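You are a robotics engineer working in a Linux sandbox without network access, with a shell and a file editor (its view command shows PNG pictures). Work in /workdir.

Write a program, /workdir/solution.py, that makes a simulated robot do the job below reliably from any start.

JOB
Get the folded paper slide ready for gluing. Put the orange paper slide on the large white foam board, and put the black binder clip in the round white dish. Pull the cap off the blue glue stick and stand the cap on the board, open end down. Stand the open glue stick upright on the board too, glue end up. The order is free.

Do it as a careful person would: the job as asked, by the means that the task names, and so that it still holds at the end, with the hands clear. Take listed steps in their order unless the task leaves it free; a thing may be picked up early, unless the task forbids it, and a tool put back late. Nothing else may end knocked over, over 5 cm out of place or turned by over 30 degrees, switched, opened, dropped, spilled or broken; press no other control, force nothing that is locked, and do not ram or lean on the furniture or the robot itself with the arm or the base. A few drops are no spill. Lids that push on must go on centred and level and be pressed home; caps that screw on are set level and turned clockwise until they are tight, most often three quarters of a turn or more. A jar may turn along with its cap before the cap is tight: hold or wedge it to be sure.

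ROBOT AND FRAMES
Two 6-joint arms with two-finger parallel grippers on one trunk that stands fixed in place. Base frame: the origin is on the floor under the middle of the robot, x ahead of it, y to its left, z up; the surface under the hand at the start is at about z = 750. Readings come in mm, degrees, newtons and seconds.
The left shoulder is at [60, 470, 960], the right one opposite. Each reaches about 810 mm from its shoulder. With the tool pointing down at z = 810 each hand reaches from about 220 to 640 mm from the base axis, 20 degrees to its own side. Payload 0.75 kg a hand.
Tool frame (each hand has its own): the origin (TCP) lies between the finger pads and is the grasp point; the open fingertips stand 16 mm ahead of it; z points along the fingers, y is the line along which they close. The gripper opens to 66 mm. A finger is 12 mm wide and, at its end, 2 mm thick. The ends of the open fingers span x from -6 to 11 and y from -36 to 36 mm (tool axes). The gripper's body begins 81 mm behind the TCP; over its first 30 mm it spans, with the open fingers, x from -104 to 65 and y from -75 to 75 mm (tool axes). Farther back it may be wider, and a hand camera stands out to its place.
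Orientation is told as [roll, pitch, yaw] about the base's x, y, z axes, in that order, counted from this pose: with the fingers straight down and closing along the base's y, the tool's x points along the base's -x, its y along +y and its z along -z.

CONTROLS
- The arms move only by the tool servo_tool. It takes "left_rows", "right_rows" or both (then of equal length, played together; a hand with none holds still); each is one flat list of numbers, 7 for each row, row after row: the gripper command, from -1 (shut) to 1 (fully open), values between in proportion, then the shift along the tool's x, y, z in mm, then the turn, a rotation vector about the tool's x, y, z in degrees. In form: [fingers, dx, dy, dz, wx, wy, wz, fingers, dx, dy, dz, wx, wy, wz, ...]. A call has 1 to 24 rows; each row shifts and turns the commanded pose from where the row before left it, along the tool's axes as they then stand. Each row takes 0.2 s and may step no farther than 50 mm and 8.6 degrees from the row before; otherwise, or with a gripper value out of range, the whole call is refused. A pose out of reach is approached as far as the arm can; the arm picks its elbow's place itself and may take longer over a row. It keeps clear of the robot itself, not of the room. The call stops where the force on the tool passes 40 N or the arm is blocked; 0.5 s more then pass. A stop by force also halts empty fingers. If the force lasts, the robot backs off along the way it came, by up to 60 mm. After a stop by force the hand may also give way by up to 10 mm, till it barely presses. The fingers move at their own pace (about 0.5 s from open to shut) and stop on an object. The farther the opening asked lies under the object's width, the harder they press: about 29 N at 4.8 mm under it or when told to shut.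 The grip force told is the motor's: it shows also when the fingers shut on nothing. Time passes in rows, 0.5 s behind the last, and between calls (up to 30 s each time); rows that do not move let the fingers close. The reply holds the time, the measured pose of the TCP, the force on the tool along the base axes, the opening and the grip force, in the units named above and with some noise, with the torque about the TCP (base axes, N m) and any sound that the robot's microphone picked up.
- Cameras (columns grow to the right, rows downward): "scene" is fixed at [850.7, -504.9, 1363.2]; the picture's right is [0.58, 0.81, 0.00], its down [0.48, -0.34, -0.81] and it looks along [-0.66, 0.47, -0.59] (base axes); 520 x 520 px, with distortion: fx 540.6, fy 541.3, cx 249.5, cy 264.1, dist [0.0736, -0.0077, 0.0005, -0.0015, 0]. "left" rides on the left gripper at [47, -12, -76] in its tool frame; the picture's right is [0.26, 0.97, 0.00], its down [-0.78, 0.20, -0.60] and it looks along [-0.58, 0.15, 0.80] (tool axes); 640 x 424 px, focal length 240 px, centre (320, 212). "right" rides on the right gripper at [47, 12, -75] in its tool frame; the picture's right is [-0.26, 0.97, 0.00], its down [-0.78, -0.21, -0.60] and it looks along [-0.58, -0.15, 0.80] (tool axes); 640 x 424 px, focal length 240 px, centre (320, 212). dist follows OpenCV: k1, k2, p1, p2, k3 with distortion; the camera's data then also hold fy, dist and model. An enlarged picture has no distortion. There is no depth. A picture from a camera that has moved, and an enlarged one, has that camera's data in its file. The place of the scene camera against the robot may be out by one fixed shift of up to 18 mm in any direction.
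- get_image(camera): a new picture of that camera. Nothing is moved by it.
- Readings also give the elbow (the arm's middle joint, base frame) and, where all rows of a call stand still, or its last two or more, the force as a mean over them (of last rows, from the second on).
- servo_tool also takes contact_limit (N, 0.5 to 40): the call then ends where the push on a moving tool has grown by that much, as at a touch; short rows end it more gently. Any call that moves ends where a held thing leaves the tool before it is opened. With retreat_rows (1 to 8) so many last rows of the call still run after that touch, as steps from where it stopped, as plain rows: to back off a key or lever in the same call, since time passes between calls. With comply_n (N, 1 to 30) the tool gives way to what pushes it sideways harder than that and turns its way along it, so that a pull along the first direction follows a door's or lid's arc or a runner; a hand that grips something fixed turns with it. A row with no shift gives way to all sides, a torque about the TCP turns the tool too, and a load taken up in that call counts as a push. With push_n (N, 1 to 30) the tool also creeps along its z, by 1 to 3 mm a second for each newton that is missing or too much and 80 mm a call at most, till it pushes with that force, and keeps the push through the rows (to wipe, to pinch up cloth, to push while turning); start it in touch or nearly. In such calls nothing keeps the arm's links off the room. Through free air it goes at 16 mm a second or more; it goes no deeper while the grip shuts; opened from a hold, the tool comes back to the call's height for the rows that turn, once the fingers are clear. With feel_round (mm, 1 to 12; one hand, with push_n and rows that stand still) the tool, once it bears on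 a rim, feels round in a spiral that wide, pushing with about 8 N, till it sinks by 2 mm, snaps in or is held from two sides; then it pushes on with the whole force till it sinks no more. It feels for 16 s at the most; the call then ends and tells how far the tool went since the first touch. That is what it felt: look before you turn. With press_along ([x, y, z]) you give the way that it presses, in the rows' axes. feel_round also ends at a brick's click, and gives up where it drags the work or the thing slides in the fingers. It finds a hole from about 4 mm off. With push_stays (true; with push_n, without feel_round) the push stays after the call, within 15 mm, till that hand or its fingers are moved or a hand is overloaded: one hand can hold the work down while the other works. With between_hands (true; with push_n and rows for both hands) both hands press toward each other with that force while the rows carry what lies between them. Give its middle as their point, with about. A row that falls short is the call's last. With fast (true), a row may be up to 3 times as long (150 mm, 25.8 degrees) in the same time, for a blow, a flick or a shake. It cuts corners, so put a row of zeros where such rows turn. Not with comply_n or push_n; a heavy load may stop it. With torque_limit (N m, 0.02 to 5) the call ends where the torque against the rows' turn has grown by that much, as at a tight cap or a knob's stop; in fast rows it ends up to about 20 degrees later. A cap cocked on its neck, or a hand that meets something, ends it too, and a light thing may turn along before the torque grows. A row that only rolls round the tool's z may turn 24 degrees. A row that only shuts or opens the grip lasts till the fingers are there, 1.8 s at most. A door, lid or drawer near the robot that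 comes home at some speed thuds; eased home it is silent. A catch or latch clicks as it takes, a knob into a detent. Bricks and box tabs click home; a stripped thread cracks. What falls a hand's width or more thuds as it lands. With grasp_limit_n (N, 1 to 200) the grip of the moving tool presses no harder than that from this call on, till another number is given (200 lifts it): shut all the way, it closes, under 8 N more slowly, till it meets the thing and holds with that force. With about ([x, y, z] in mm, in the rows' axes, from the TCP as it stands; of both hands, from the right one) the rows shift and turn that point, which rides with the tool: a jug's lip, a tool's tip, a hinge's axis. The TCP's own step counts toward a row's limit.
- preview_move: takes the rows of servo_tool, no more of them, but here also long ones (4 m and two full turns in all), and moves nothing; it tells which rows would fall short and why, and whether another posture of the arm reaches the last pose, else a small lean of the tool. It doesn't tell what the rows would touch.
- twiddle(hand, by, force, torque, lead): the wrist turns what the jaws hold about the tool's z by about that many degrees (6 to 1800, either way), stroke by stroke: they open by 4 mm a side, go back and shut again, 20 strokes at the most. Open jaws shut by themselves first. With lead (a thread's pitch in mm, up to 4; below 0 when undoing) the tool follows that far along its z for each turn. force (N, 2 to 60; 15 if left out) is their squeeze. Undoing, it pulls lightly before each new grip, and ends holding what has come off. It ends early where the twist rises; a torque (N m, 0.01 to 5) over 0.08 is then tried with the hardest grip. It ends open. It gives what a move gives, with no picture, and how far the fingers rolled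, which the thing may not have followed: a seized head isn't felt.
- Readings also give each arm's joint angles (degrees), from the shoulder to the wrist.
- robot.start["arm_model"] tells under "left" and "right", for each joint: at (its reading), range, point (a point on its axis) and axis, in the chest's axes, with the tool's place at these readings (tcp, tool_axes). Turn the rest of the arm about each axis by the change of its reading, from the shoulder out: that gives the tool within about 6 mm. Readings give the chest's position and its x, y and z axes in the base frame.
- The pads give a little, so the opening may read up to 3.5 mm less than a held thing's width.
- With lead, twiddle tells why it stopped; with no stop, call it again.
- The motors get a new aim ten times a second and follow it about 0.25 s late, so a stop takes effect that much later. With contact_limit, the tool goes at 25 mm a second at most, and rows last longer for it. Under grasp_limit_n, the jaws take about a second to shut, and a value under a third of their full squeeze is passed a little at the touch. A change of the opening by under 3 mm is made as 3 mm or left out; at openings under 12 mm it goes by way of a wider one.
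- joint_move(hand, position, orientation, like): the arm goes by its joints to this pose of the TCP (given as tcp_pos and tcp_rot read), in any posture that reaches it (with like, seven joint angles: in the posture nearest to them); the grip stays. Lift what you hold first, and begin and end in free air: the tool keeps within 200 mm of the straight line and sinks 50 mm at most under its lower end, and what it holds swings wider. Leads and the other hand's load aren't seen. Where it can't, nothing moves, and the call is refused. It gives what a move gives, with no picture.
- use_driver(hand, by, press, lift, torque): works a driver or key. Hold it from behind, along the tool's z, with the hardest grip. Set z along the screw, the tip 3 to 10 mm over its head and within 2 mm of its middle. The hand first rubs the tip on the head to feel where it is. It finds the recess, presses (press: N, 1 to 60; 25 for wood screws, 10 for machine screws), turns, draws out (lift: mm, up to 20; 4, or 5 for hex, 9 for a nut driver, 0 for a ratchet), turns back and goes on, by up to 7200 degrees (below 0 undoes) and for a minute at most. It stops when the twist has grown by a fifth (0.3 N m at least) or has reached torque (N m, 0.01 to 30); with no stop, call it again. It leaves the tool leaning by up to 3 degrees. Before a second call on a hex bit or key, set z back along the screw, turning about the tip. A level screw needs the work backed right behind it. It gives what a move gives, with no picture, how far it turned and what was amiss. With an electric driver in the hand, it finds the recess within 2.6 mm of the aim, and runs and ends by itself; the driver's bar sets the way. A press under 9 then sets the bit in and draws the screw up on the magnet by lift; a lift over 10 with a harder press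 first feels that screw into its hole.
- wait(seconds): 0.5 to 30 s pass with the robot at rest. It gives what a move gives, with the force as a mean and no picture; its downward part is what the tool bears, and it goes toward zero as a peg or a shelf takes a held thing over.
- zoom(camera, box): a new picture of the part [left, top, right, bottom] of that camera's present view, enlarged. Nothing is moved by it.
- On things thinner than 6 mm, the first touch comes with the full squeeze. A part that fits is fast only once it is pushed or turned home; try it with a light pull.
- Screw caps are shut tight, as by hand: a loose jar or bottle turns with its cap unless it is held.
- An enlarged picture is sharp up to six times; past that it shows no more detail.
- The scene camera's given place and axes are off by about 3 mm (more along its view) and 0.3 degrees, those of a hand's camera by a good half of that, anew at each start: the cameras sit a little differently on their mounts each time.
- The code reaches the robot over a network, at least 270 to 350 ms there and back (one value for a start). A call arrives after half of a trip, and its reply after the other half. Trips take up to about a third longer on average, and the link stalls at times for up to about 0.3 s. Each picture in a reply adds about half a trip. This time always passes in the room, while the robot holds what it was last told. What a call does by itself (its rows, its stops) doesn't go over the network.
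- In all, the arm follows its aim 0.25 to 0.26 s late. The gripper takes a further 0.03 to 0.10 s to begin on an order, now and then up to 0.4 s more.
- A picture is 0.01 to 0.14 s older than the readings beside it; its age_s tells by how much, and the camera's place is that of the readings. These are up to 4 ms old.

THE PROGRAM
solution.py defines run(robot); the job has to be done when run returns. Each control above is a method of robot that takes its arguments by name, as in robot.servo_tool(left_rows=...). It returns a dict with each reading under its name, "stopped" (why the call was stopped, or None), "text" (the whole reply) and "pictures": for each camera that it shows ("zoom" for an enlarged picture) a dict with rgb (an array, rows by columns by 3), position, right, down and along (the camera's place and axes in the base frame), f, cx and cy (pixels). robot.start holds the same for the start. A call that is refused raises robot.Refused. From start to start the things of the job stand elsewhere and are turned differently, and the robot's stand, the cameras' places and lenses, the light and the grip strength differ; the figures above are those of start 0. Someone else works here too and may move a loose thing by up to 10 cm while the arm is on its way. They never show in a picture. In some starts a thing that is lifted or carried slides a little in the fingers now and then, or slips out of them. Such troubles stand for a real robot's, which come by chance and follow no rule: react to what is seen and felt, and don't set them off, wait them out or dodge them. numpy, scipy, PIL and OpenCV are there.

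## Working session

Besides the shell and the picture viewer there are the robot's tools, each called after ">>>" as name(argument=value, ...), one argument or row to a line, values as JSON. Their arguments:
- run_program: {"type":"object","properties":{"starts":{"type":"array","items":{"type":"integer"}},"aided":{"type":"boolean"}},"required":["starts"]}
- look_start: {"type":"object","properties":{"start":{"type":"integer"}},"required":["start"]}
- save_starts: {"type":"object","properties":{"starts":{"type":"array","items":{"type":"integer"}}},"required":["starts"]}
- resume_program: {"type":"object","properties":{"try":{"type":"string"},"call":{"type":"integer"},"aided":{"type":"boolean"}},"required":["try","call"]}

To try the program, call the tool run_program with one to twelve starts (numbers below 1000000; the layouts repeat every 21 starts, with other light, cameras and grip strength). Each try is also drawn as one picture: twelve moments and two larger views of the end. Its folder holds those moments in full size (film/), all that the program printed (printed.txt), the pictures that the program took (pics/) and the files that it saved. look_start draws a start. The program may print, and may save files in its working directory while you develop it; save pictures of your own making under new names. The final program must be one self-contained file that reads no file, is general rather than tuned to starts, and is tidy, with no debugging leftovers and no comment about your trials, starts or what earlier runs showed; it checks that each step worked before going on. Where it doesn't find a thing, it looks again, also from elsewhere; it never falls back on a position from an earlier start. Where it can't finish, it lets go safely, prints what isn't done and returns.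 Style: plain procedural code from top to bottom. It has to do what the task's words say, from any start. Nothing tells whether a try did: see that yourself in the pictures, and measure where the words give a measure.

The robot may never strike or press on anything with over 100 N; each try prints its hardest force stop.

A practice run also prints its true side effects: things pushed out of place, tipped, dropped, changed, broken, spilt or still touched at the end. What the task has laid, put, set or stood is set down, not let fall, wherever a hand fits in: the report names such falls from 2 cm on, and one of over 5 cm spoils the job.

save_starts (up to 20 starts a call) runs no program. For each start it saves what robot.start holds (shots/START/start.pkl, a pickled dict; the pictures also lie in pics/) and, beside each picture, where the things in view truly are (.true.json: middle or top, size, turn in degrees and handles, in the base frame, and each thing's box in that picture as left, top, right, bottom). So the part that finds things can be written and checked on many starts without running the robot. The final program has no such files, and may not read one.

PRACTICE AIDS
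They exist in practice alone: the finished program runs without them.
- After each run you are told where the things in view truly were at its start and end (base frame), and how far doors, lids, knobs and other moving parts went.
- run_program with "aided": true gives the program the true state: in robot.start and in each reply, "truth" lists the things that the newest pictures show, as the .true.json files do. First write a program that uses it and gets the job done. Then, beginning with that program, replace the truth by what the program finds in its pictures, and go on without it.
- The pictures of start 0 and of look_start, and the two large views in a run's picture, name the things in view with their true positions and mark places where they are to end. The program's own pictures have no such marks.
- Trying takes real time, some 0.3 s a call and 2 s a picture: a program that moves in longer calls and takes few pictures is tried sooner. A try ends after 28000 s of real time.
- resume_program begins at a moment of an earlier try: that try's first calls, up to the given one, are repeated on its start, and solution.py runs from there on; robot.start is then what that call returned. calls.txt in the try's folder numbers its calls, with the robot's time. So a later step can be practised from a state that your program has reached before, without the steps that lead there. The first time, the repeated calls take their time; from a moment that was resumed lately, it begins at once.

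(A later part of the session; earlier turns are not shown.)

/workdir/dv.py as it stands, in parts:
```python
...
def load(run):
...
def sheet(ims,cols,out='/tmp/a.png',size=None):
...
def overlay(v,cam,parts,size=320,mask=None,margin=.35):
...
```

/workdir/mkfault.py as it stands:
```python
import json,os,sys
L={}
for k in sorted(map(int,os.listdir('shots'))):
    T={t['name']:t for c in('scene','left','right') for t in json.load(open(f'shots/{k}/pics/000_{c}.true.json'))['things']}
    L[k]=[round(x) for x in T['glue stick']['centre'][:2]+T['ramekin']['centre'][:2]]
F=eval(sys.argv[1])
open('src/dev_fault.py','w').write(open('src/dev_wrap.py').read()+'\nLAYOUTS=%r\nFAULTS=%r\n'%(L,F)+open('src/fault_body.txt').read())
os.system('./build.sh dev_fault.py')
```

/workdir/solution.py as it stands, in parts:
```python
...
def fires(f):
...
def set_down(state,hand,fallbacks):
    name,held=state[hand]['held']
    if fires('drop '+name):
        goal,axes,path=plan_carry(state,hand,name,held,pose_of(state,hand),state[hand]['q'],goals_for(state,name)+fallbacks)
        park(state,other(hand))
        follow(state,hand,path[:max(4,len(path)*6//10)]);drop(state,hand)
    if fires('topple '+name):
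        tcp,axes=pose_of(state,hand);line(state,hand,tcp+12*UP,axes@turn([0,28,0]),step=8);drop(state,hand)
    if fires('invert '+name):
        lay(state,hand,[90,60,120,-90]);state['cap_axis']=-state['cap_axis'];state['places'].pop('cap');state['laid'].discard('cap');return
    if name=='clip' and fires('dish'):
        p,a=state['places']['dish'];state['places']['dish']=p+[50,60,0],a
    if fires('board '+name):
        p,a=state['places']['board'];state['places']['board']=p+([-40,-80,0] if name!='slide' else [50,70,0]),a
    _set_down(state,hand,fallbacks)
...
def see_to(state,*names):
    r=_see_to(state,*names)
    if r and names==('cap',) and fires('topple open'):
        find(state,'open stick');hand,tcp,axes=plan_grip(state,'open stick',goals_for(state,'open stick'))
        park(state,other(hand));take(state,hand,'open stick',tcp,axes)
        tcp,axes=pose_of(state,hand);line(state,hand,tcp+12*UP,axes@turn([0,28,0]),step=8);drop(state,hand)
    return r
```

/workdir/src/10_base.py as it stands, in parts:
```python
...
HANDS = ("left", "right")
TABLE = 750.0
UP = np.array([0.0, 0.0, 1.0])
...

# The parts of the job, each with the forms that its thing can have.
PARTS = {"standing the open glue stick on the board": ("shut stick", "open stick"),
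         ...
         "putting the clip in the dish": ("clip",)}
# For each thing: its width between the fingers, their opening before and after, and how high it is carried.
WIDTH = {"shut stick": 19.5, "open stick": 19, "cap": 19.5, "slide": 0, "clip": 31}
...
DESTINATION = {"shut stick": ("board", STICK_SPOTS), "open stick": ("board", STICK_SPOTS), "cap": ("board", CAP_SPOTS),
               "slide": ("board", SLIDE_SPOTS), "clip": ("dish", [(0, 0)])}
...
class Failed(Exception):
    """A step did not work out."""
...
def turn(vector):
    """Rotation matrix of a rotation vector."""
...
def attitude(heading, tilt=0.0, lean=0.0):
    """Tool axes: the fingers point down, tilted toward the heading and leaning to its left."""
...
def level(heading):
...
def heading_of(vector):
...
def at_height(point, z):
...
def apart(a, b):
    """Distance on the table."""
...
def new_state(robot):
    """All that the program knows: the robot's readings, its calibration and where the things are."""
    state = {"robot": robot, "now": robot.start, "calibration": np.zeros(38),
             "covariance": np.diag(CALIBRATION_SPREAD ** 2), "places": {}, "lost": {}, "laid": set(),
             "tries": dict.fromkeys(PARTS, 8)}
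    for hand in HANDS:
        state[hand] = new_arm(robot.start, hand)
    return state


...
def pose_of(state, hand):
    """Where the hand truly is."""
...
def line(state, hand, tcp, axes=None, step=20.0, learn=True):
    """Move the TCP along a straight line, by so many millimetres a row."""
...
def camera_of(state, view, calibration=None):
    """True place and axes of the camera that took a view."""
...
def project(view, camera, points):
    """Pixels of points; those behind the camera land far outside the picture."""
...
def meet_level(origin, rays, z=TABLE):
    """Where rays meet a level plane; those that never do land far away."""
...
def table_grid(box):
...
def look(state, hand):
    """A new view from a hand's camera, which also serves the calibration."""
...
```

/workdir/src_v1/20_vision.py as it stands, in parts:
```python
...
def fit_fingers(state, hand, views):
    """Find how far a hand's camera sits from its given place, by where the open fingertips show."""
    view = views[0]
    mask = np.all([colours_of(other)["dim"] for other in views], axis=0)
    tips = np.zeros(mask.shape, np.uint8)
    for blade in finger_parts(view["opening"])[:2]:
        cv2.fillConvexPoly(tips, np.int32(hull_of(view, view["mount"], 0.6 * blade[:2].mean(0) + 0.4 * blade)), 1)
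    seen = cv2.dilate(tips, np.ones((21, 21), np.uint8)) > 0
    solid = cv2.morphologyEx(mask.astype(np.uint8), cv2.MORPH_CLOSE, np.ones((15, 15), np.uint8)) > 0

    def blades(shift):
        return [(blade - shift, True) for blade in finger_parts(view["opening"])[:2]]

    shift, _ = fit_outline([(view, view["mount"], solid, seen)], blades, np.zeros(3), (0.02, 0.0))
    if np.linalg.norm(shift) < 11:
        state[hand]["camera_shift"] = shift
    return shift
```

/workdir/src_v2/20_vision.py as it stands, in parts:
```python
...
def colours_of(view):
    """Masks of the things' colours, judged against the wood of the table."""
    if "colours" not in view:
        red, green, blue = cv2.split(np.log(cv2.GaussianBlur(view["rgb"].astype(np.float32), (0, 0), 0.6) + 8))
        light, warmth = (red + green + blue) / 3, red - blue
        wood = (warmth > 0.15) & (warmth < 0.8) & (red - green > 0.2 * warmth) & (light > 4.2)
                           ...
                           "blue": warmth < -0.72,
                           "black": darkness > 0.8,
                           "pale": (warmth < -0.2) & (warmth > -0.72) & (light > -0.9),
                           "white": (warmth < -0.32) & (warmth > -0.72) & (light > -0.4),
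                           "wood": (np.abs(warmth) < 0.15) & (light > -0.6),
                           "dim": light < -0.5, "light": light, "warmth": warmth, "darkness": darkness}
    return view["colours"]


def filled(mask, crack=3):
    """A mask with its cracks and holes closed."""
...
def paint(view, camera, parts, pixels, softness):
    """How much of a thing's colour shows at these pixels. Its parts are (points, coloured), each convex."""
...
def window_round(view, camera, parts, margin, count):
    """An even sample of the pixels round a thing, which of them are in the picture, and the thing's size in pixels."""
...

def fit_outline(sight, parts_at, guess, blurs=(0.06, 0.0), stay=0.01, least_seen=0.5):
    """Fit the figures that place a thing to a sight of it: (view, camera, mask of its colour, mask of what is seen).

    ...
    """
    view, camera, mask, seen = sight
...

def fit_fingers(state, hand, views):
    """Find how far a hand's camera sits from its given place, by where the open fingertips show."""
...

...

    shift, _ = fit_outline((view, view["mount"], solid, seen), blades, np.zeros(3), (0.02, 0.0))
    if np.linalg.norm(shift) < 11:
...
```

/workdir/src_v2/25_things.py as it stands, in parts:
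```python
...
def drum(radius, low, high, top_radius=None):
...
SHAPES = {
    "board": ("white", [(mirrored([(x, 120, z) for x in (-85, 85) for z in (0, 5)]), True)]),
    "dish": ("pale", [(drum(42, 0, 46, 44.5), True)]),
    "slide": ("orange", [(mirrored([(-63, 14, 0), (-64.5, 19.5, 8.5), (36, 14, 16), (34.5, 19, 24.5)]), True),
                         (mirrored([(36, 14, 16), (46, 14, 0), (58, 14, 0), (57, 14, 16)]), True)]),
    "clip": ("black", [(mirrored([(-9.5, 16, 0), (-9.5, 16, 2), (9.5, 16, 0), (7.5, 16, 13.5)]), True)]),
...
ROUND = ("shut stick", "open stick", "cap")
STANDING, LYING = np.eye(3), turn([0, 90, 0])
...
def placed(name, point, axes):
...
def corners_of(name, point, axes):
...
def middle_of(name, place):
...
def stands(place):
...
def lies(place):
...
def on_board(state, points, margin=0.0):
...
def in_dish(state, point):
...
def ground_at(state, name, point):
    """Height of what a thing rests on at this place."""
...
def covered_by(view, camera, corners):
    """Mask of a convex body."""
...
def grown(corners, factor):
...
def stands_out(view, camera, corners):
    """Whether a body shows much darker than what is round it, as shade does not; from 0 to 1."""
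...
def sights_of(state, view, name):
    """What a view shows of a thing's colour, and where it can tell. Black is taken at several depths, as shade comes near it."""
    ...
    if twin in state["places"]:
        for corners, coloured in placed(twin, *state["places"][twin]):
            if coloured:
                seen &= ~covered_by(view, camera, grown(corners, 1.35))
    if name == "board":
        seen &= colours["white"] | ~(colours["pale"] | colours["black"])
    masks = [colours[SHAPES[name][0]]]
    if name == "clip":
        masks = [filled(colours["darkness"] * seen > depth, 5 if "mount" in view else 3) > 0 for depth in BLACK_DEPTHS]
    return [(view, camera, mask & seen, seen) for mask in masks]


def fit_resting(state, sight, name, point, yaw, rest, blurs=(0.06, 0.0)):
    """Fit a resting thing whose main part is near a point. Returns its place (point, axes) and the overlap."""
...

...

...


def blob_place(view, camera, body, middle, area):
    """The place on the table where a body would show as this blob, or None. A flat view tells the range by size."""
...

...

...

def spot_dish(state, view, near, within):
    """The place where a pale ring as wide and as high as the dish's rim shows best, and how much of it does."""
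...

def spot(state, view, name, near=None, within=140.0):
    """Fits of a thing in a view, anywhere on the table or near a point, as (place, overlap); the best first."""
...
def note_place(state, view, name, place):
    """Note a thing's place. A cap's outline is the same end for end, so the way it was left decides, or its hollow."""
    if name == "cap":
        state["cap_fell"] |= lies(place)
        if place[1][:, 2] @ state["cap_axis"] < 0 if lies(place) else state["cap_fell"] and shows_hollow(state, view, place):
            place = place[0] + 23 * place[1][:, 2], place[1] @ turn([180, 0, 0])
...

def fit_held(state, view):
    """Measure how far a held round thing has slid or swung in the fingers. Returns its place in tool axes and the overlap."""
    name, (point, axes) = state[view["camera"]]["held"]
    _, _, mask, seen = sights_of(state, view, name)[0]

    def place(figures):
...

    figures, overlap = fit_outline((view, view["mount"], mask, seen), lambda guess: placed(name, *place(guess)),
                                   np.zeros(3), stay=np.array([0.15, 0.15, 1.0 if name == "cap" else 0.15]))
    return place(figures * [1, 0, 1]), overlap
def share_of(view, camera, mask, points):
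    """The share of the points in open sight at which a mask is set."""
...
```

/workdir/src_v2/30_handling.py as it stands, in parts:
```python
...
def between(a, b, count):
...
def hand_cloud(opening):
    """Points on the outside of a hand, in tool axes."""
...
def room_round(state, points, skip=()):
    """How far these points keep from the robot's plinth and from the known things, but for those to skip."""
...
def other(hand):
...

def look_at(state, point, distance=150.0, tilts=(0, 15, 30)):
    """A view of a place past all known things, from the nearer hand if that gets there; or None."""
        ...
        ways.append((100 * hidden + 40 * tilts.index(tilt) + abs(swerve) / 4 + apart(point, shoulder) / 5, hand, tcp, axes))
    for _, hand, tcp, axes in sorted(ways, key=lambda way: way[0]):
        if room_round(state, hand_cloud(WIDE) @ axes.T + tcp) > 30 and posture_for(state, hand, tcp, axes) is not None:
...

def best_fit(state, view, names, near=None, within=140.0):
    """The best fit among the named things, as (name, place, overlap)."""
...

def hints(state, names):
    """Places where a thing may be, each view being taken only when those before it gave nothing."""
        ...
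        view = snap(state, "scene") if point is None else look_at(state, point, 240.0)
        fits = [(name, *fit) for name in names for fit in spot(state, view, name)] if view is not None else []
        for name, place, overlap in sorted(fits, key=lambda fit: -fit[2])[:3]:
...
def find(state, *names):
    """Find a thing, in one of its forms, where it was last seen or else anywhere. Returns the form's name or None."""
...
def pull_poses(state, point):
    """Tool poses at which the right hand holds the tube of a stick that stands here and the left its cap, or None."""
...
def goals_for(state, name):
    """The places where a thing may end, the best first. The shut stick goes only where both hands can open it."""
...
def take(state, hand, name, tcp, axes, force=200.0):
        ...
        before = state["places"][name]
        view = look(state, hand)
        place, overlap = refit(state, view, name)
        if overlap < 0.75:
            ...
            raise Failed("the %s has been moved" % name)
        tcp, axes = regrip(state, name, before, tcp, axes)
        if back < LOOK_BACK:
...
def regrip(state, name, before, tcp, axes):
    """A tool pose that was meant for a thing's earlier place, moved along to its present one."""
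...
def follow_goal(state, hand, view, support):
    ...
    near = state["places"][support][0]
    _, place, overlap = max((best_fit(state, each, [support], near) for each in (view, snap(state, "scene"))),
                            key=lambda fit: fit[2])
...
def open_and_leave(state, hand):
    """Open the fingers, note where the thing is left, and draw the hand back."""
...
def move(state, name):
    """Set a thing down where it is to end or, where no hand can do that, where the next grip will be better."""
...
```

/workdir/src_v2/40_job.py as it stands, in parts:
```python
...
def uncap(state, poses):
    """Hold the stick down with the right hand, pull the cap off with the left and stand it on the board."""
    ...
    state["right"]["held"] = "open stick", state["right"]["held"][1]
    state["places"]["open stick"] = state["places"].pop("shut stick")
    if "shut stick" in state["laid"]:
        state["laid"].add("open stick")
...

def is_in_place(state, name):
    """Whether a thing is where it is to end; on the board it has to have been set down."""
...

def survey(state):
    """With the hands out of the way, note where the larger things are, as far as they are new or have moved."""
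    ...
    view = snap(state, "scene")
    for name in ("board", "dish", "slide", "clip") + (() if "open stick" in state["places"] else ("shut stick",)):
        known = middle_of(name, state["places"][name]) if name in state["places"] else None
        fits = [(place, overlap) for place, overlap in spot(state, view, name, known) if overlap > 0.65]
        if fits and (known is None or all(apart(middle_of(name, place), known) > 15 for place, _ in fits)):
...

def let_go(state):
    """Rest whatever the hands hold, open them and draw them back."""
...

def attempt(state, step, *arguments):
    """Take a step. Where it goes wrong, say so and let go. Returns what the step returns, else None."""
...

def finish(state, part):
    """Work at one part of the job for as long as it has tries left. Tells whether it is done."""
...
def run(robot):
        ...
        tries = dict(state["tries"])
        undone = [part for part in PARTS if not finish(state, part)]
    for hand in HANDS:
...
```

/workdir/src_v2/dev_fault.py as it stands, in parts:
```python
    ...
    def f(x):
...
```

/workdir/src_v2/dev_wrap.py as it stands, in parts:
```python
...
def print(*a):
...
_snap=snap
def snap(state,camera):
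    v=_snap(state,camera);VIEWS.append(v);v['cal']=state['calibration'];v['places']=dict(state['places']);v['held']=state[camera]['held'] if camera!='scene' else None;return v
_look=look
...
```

```bash
cd /workdir && cat > ed.py <<'EOF'
def sub(p,pairs):
    p='/workdir/src/'+p;s=open(p).read()
    for a,b in pairs:
        if isinstance(a,tuple):
            i=s.index(a[0]);j=s.index(a[1],i) if a[1] else len(s);s=s[:i]+b+s[j:]
        else:
            assert s.count(a)==1,(p,a,s.count(a));s=s.replace(a,b)
    open(p,'w').write(s)
EOF
python3 - <<'EOF'
from ed import sub
sub('10_base.py',[
(('# The parts of the job','# For each thing'),'''# The parts of the job, by the thing that each is about.
PARTS = {"open stick": "standing the open glue stick on the board", "cap": "standing the cap on the board",
         "slide": "putting the slide on the board", "clip": "putting the clip in the dish"}
'''),
('''"laid": set(),
             "tries"''','''"laid": set(),
             "opened": False, "tries"'''),
])
sub('20_vision.py',[
(('def fit_outline(','def fit_fingers'),'''def edge_of(sight, parts, blur):
    """Pixels along the edge of a thing as it is thought to be, how much of its colour they show, and how softly."""
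    view, camera, mask, seen = sight
    pixels, inside, size = window_round(view, camera, parts, 0.2, 12000)
    softness = max(0.8, min(blur * size, 7.0), 0.012 * size)
    weight = cv2.GaussianBlur(seen.astype(np.float32), (0, 0), softness)
    shown = cv2.GaussianBlur((mask & seen).astype(np.float32), (0, 0), softness) / (weight + 1e-6)
    pixels = pixels[inside]
    pixels = pixels[seen[pixels[:, 1], pixels[:, 0]]]
    pixels = pixels[np.abs(paint(view, camera, parts, pixels, 2 * softness) - 0.5) < 0.48]
    pixels = pixels[::len(pixels) // 900 + 1]
    return pixels, shown[pixels[:, 1], pixels[:, 0]], softness


def overlap_of(sights, parts, least_seen):
    """How well a thing and the masks of its colour overlap, from 0 to 1, if at least such a share of it is seen."""
    both = either = whole = 0
    for view, camera, mask, seen in sights:
        pixels, inside, _ = window_round(view, camera, parts, 0.15, 3000)
        due = paint(view, camera, parts, pixels, 0.3) > 0.5
        columns, rows = (pixels * inside[:, None]).T
        shown, visible = mask[rows, columns], seen[rows, columns] & inside
        both += np.mean(due & shown & visible)
        either += np.mean((due | shown) & visible)
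        whole += np.mean(due)
    return both / max(either, least_seen * whole, 1e-6)


def fit_outline(sights, parts_at, guess, blurs=(0.06, 0.0), stay=0.01, least_seen=0.5):
    """Fit the figures that place a thing to sights of it, each (view, camera, mask of its colour, mask of what is seen).

    The figures stay near the guess with the given weight. Returns them and the overlap.
    """
    for blur in blurs:
        edges = [edge_of(sight, parts_at(guess), blur) for sight in sights]
        if sum(len(pixels) for pixels, _, _ in edges) < 20:
            return guess, 0.0

        def misses(change):
            parts = parts_at(guess + change)
            return np.concatenate([paint(*sight[:2], parts, pixels, softness) - shown
                                   for sight, (pixels, shown, softness) in zip(sights, edges)] + [stay * change])

        guess = guess + least_squares(misses, np.zeros(len(guess)), method="lm", x_scale=1.0, ftol=1e-3,
                                      max_nfev=20 * len(guess)).x
    return guess, overlap_of(sights, parts_at(guess), least_seen)


'''),
('fit_outline((view, view["mount"], solid, seen), blades','fit_outline([(view, view["mount"], solid, seen)], blades'),
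])
sub('25_things.py',[
('''        for corners, coloured in placed(twin, *state["places"][twin]):
            if coloured:
                seen &= ~covered_by(view, camera, grown(corners, 1.35))
''','''        for corners, coloured in placed(twin, *state["places"][twin]):
            seen &= ~covered_by(view, camera, grown(corners, 1.35 if coloured else 1.0))
'''),
(('def fit_resting(','def blob_place'),'''def fit_resting(state, sights, name, point, rest, blurs=(0.06, 0.0)):
    """Fit a thing that rests with about these axes, its main part near a point. Returns its place and the overlap."""
    ground = ground_at(state, name, point) - corners_of(name, np.zeros(3), rest)[:, 2].min()
    fallen = lies((point, rest))

    def place(figures):
        axes = turn([0, 0, figures[2]]) @ rest if len(figures) > 2 else rest
        return at_height(figures[:2] - middle_of(name, (0, axes))[:2], ground), axes

    figures = np.r_[point[:2], [0.0] if fallen or name not in ROUND else []]
    figures, overlap = fit_outline(sights, lambda guess: placed(name, *place(guess)), figures, blurs,
                                   least_seen=0.85 if fallen else 0.6)
    if name == "clip" and blurs:
        overlap *= stands_out(*sights[0][:2], placed(name, *place(figures))[0][0])
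    return place(figures), overlap - (0.06 / len(sights) if fallen else 0)


def fit_likeliest(state, sights, name, starts, count):
    """Fits from the few of these starts, each (point, axes), that overlap best as they are."""
    ranked = sorted(starts, key=lambda start: -fit_resting(state, sights, name, *start, ())[1])
    return [fit_resting(state, sights, name, *start) for start in ranked[:count]]


'''),
(('def spot(state','def fit_held'),'''def spot(state, views, name, near=None, within=140.0):
    """Fits of a thing to these views, anywhere on the table or near a point, as (place, overlap); the best first."""
    if name == "dish":
        return [spot_dish(state, views[0], near, within)]
    fits, rests = [], (STANDING, LYING) if name in ROUND else (STANDING,)
    for sights, rest in itertools.product(zip(*(sights_of(state, view, name) for view in views)), rests):
        body = SHAPES[name][1][0][0] @ rest.T - corners_of(name, np.zeros(3), rest)[:, 2].min() * UP
        yaws = [0] if rest is STANDING and name in ROUND else range(0, 360, 20)
        for view, camera, mask, _ in sights:
            solid = cv2.morphologyEx(filled(mask), cv2.MORPH_OPEN, np.ones((3, 3), np.uint8))
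            _, _, stats, middles = cv2.connectedComponentsWithStats(solid)
            for area, middle in zip(stats[1:, cv2.CC_STAT_AREA], middles[1:]):
                point = blob_place(view, camera, body, middle, area) if area > 25 else None
                if point is None or (name == "clip" and in_dish(state, point)):
                    continue
                if near is None or apart(point, near) < within:
                    fits += fit_likeliest(state, sights, name, [(point, turn([0, 0, yaw]) @ rest) for yaw in yaws], 4)
    distinct = []
    for place, overlap in sorted(fits, key=lambda fit: -fit[1]):
        if all(apart(place[0], better[0]) > 25 for better, _ in distinct):
            distinct.append((place, overlap))
    return distinct


def refit(state, view, name):
    """Fit a thing in a view, starting from its known place. Returns its place and the overlap."""
    place = state["places"][name]
    points = [middle_of(name, place) + [x, y, 0] for x in (0, -7, 7) for y in (0, -7, 7)]
    rests = [turn([0, 0, yaw]) @ place[1] for yaw in ((0, 180) if name == "clip" else (0,))]
    fits = [fit for sight in sights_of(state, view, name) for rest in rests
            for fit in fit_likeliest(state, [sight], name, [(point, rest) for point in points], 1)]
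    return max(fits, key=lambda fit: fit[1])


def right_way_round(state, views, place):
    """A cap's place, turned end for end if the black of its hollow shows so: its outline is the same both ways."""
    point, axes = place
    evidence = 0.0
    for view, (end, sign) in itertools.product(views, ((0, 1), (23, -1))):
        camera = camera_of(state, view)
        ray = point + end * axes[:, 2] - camera[0]
        facing = sign * axes[:, 2] @ ray / np.linalg.norm(ray)
        if facing > 0.2:
            black = share_of(view, camera, colours_of(view)["light"] < -1.5, drum(2, end, end, 5) @ axes.T + point)
            note("hollow", end, facing, black)
            evidence += sign * facing * (black - 0.35)
    return place if evidence >= 0 else (point + 23 * axes[:, 2], axes @ turn([180, 0, 0]))


def shows_wires(state, view):
    """Whether the clip's wires show in the dish as thin bright lines; the shade of its wall makes none."""
    camera, middle = camera_of(state, view), state["places"]["dish"][0]
    grid = table_grid((-40, 41, -40, 41)) + np.float32(at_height(middle, 14))
    pixels = project(view, camera, grid).astype(np.float32)
    light = cv2.remap(colours_of(view)["light"], pixels[..., 0], pixels[..., 1], cv2.INTER_LINEAR)
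    lines = cv2.morphologyEx(light, cv2.MORPH_TOPHAT, np.ones((7, 7), np.uint8)) > 0.25
    for z, radius in ((14, 30), (46, 36)):
        lines &= np.linalg.norm((meet_level(camera[0], grid - camera[0], TABLE + z) - middle)[..., :2], axis=-1) < radius
    note("wires", lines.sum())
    return lines.sum() > 45


'''),
('''    _, _, mask, seen = sights_of(state, view, name)[0]
''','''    sight = view, view["mount"], *sights_of(state, view, name)[0][2:]
'''),
('''    figures, overlap = fit_outline((view, view["mount"], mask, seen), lambda guess: placed(name, *place(guess)),
                                   np.zeros(3), stay=np.array([0.15, 0.15, 1.0 if name == "cap" else 0.15]))''',
'''    stay = np.array([0.15, 0.15, 1.0 if name == "cap" else 0.15])
    figures, overlap = fit_outline([sight], lambda guess: placed(name, *place(guess)), np.zeros(3), stay=stay)'''),
])
sub('30_handling.py',[
(('def look_at(','    for _, hand, tcp, axes in sorted(ways'),'''def look_at(state, point, distance=150.0, tilts=(0, 15, 30), across=None):
    """A view of a place past all known things, from the nearer hand or across an earlier view; or None."""
    ways = []
    for hand, tilt, swerve in itertools.product([across["camera"]] if across else HANDS, tilts, range(-90, 91, 30)):
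        shoulder = state[hand]["shoulder"]
        axes = attitude(heading_of(point - shoulder) + swerve, tilt)
        tcp = at_height(point, TABLE + 25) + axes @ [28, 0, -distance]
        sight = between(at_height(point, TABLE + 10), tcp + axes @ state[hand]["camera_place"], 20)
        cost = 40 * tilts.index(tilt) + abs(swerve) / 4 + apart(point, shoulder) / 5
        cost += 100 * (room_round(state, sight, ["dish", "clip"] if in_dish(state, point) else []) < 12)
        if across:
            cost += 150 * (level(heading_of(sight[-1] - point)) @ level(heading_of(across["position"] - point))) ** 2
        ways.append((cost, hand, tcp, axes))
'''),
(('def best_fit(','def hints'),'''def best_fit(state, views, names, near, within=140.0):
    """The best fit among the named things, as (name, place, overlap)."""
    fits = [(name, *fit) for name in names for fit in spot(state, views, name, near, within)] if all(views) else []
    return max(fits, key=lambda fit: fit[2], default=(None, None, 0.0))


def confirm(state, names, point):
    """Look at a place from close by. Notes and returns the name of the thing that is there, or None.

    From one side a round thing that lies can look like one that stands, so it is looked at from two.
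    """
    tilts = (35, 20, 0) if names[0] in ROUND else (0, 15, 30)
    for _ in range(3):
        views = [look_at(state, point, 220.0 if "board" in names else 150.0, tilts)]
        name, place, overlap = best_fit(state, views, names, point)
        note(names, point, name, place, overlap)
        if overlap < 0.5:
            return None
        seen_from, point = point, middle_of(name, place)
        if apart(point, seen_from) < 35:
            break
    if name in ROUND:
        views.append(look_at(state, point, 150.0, tilts, views[0]))
        name, place, overlap = best_fit(state, views, names, point, 100)
        note("both", name, place, overlap)
    if overlap < (0.58 if name in ROUND else 0.68):
        return None
    state["places"][name] = right_way_round(state, views, place) if name == "cap" else place
    return name


'''),
('for fit in spot(state, view, name)] if view is not None else []','for fit in spot(state, [view], name)] if view else []'),
(('        view = look(state, hand)\n        place, overlap = refit','        tcp, axes = regrip(state, name, before, tcp, axes)'),'''        place, overlap = refit(state, look(state, hand), name)
        note(hand, back, name, place, overlap)
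        if overlap < 0.6 or apart(middle_of(name, place), middle_of(name, before)) > 15:
            raise Failed("the %s is no longer where it was" % name)
        state["places"][name] = place
'''),
('(best_fit(state, each, [support], near) for','(best_fit(state, [each], [support], near) for'),
('''        if name == "cap":
            state["cap_axis"] = axes @ turned[:, 2]
''',''),
])
sub('40_job.py',[
('''    state["places"]["open stick"] = state["places"].pop("shut stick")
''','''    state["places"]["open stick"], state["opened"] = state["places"].pop("shut stick"), True
'''),
(('def is_in_place','def survey'),'''def is_on_board(state, name):
    """Whether a thing has been set down and stands wholly on the board."""
    place = state["places"][name]
    return name in state["laid"] and stands(place) and on_board(state, corners_of(name, *place), 3)


def clip_is_in_dish(state):
    middle = state["places"]["dish"][0]
    view = look_at(state, middle)
    if view is None or not shows_wires(state, view):
        return False
    state["places"]["clip"] = middle + 8 * UP, STANDING
    return True


def see_to(state, name):
    """Look at a thing and take the next step with it. Tells whether none is left."""
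    survey(state)
    if find(state, DESTINATION[name][0]) is None:
        return False
    if name == "clip" and clip_is_in_dish(state):
        return True
    name = find(state, name, "shut stick") if name == "open stick" and not state["opened"] else find(state, name)
    if name is None:
        return False
    place = state["places"][name]
    if name == "shut stick":
        ready = stands(place) and (is_on_board(state, name) or not goals_for(state, name))
        poses = ready and pull_poses(state, place[0])
        if poses:
            uncap(state, poses)
            return False
    elif name != "clip" and is_on_board(state, name):
        return True
    move(state, name)
    return False


def is_open(state):
    return state["opened"] or "open stick" in state["places"]


'''),
('(() if "open stick" in state["places"] else ("shut stick",))','(() if is_open(state) else ("shut stick",))'),
('in spot(state, view, name, known)','in spot(state, [view], name, known)'),
(('def let_go','def attempt'),'''def put_aside(state, hand):
    """Lower the held thing onto the nearest free place."""
    name, held = state[hand]["held"]
    tcp, axes = pose_of(state, hand)
    corners = corners_of(name, tcp + axes @ held[0], axes @ held[1])
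    cloud = np.vstack([corners, hand_cloud(WIDTH[name]) @ axes.T + tcp])
    for aside in [radius * level(angle) for radius in (0, 30, 60) for angle in range(0, 360, 45)]:
        down = (ground_at(state, name, corners.mean(0) + aside) - corners[:, 2].min()) * UP
        if down[2] > -3:
            return
        if all(room_round(state, cloud + aside + share * down, [name]) > 4 for share in (0, 0.5, 1)):
            line(state, hand, tcp + aside, axes, step=8)
            line(state, hand, tcp + aside + down, axes, step=6, learn=False)
            return


def let_go(state):
    """Rest whatever the hands hold, open them and draw them back."""
    for hand in HANDS:
        held = state[hand]["held"]
        if held and not state[other(hand)]["held"] and abs(state["now"][hand + "_opening"] - WIDTH[held[0]]) < 4.5:
            put_aside(state, hand)
        open_and_leave(state, hand)


'''),
(('def finish','def run'),'''def finish(state, name):
    """Work at one part of the job for as long as it has tries left. Tells whether it is done."""
    while state["tries"][name] > 0 and (name != "cap" or is_open(state)):
        if attempt(state, see_to, name):
            return True
        state["tries"][name] -= 1
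    return False


'''),
('undone = [part for part in PARTS if not finish(state, part)]','undone = [part for name, part in PARTS.items() if not finish(state, name)]'),
])
sub('dev_wrap.py',[
("    v=_snap(state,camera);VIEWS.append(v)","    for w in VIEWS[-8:-3]: w.pop('colours',None)\n    v=_snap(state,camera);VIEWS.append(v)"),
])
EOF
grep -n "is_in_place\|note_place\|cap_axis\|cap_fell" src/[0-9]*.py src/fault_body.txt
cat > /tmp/t11.py <<'EOF'
exec(open('dv.py').read())
note=lambda *a:print('   ',*[round(float(x),2) if isinstance(x,float) else x for x in a])
for r,idx,names,pt in (('015_start18',(26,27),('cap',),(343,6)),('015_start11',(24,25),('cap',),(311,109)),('015_start12',(27,29),('cap',),(305,161)),('015_start16',(29,31),('shut stick','open stick'),(327,72)),('015_start16',(65,66),('open stick',),(327,72))):
    S,V,T=load(r);vs=[V[i] for i in idx];S['calibration']=vs[-1]['cal'];S['places']=dict(vs[0]['places'])
    t=time.time();n,pl,ov=best_fit(S,vs,names,np.r_[pt,750.],100)
    if n=='cap': pl=right_way_round(S,vs,pl)
    print(r,n,middle_of(n,pl),pl[1][:,2],round(ov,2),round(time.time()-t,1))
note=lambda *a:O.append(int(a[1]));O=[]
DISH,_=pickle.load(open('/tmp/sets.pkl','rb'))
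for r,i,full,S,v,pl in DISH: shows_wires(dict(S,calibration=v['cal'],places=dict(dish=(pl,STANDING))),v)
print(sorted(O))
EOF
python3 /tmp/t11.py
```

```text
src/fault_body.txt:40:        lay(state,hand,[90,60,120,-90]);state['cap_axis']=-state['cap_axis'];state['places'].pop('cap');state['laid'].discard('cap');return
    hollow 23 0.74 1.0
    hollow 23 0.5 1.0
015_start18 cap [343.67   5.98 760.5 ] [ 0.26 -0.97 -0.  ] 0.79 0.2
    hollow 23 0.59 0.0
    hollow 23 0.49 0.0
015_start11 cap [311.42 109.22 766.5 ] [0. 0. 1.] 0.63 0.2
    hollow 23 0.57 1.0
    hollow 23 0.81 1.0
015_start12 cap [305.14 160.19 765.5 ] [ 0.23 -0.97 -0.  ] 0.88 0.2
015_start16 open stick [326.77  72.64 816.5 ] [0. 0. 1.] 0.68 4.0
015_start16 open stick [339.29  27.54 760.  ] [ 0.24 -0.97  0.  ] 0.56 1.2
[0, 0, 0, 0, 0, 0, 0, 0, 0, 0, 0, 0, 0, 0, 0, 0, 0, 0, 0, 0, 0, 0, 0, 0, 0, 0, 0, 0, 0, 0, 2, 98, 146, 151, 164, 164, 167, 175, 194, 195, 202, 216, 223, 224, 229, 230, 239, 244, 256, 257, 265, 266, 267, 273, 277, 277, 286, 289, 290, 291, 292, 296, 299, 302]
```

```bash
cd /workdir && python3 - <<'EOF'
from ed import sub
sub('25_things.py',[
('''    ground = ground_at(state, name, point) - corners_of(name, np.zeros(3), rest)[:, 2].min()
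''','''    corners = corners_of(name, np.zeros(3), rest)
    ground = ground_at(state, name, point - middle_of(name, (0, rest)) + corners.mean(0)) - corners[:, 2].min()
''')])
EOF
cat > /tmp/t12.py <<'EOF'
exec(open('dv.py').read())
note=lambda *a:None
ims=[]
for r,idx,name,pt in (('015_start11',(24,25),'cap',(311,109)),('015_start16',(65,66),'open stick',(336,28))):
    S,V,T=load(r);vs=[V[i] for i in idx];S['calibration']=vs[-1]['cal'];S['places']=dict(vs[0]['places']);print(S['places'].keys(),[v.get('matched') for v in vs])
    sights=[sights_of(S,v,name)[0] for v in vs]
    for rests in ([STANDING],[turn([0,0,y])@LYING for y in range(0,360,20)])[name!='cap':]:
        pl,ov=max(fit_likeliest(S,sights,name,[(np.r_[pt,750.],x) for x in rests],18),key=lambda f:f[1]);print(middle_of(name,pl),pl[1][:,2],ov)
        for v,cam,m,seen in sights:
            w=dict(v,rgb=np.uint8(v['rgb']*(.5+.5*seen[...,None])))
            ims.append(overlay(w,cam,placed(name,*pl),size=260,margin=.8,mask=m))
sheet(ims,6)
EOF
python3 /tmp/t12.py
```

```text
dict_keys(['dish', 'slide', 'clip', 'open stick', 'board']) [True, True]
[311.4  109.24 766.5 ] [0. 0. 1.] 0.6304593853608773
[313.07 104.17 765.5 ] [-0.84  0.54  0.  ] 0.47842052330310725
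dict_keys(['cap', 'slide', 'dish', 'clip', 'board']) [True, True]
[339.33  30.46 765.  ] [ 0.23 -0.97  0.  ] 0.6687805685294906
```

View /tmp/a.png

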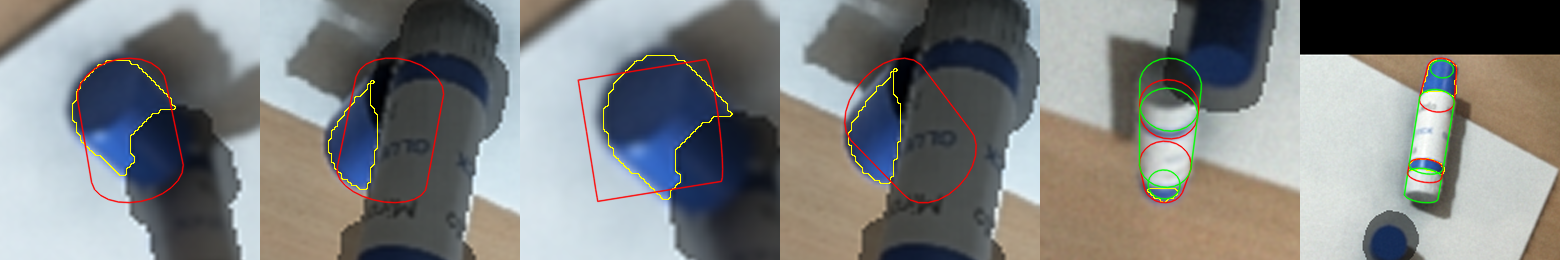

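```bash
cd /workdir && python3 - <<'EOF'
from ed import sub
sub('25_things.py',[
('''    masks = [colours[SHAPES[name][0]]]
''','''    masks = [colours[SHAPES[name][0]]]
    if name == "cap":
        masks = [masks[0] | colours["hollow"] & (cv2.dilate(np.uint8(masks[0]), np.ones((21, 21), np.uint8)) > 0)]
'''),
('colours_of(view)["light"] < -1.5, drum','colours_of(view)["hollow"], drum'),
])
sub('20_vision.py',[('''"dim": light < -0.5, "light"''','''"dim": light < -0.5, "hollow": light < -1.55,
                           "light"'''),
('''                           "black": darkness > 0.8,
''','''                           "black": darkness > 0.8,
''')])
s=open('src/fault_body.txt').read()
i=s.index("    if fires('invert '");j=s.index("    if name=='clip' and fires('dish')")
s=s[:i]+s[j:]+'''
_rwr=right_way_round
def right_way_round(state,views,place):
    p,a=_rwr(state,views,place)
    if lies((p,a)) and fires('invert'): return p+23*a[:,2],a@turn([180,0,0])
    return p,a
'''
s=s.replace("if r and names==('cap',)","if r and names==('cap',)")
open('src/fault_body.txt','w').write(s)
EOF
python3 /tmp/t11.py | grep -v hollow; python3 mkfault.py "{12:['drop cap','invert'],15:['topple shut stick'],16:['topple open'],17:['drop slide','board slide'],18:['topple cap'],11:['drop cap']}"; python3 -c "import ast;ast.parse(open('/workdir/solution.py').read())"
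```

```text
015_start18 cap [343.6    5.95 760.5 ] [ 0.27 -0.96 -0.  ] 0.78 0.2
015_start11 cap [311.42 109.22 766.5 ] [0. 0. 1.] 0.63 0.2
015_start12 cap [305.14 160.19 765.5 ] [ 0.23 -0.97 -0.  ] 0.88 0.2
015_start16 open stick [326.77  72.64 816.5 ] [0. 0. 1.] 0.68 4.3
015_start16 open stick [339.58  26.7  760.  ] [-0.17  0.99  0.  ] 0.33 1.3
[0, 0, 0, 0, 0, 0, 0, 0, 0, 0, 0, 0, 0, 0, 0, 0, 0, 0, 0, 0, 0, 0, 0, 0, 0, 0, 0, 0, 0, 0, 2, 98, 146, 151, 164, 164, 167, 175, 194, 195, 202, 216, 223, 224, 229, 230, 239, 244, 256, 257, 265, 266, 267, 273, 277, 277, 286, 289, 290, 291, 292, 296, 299, 302]
```

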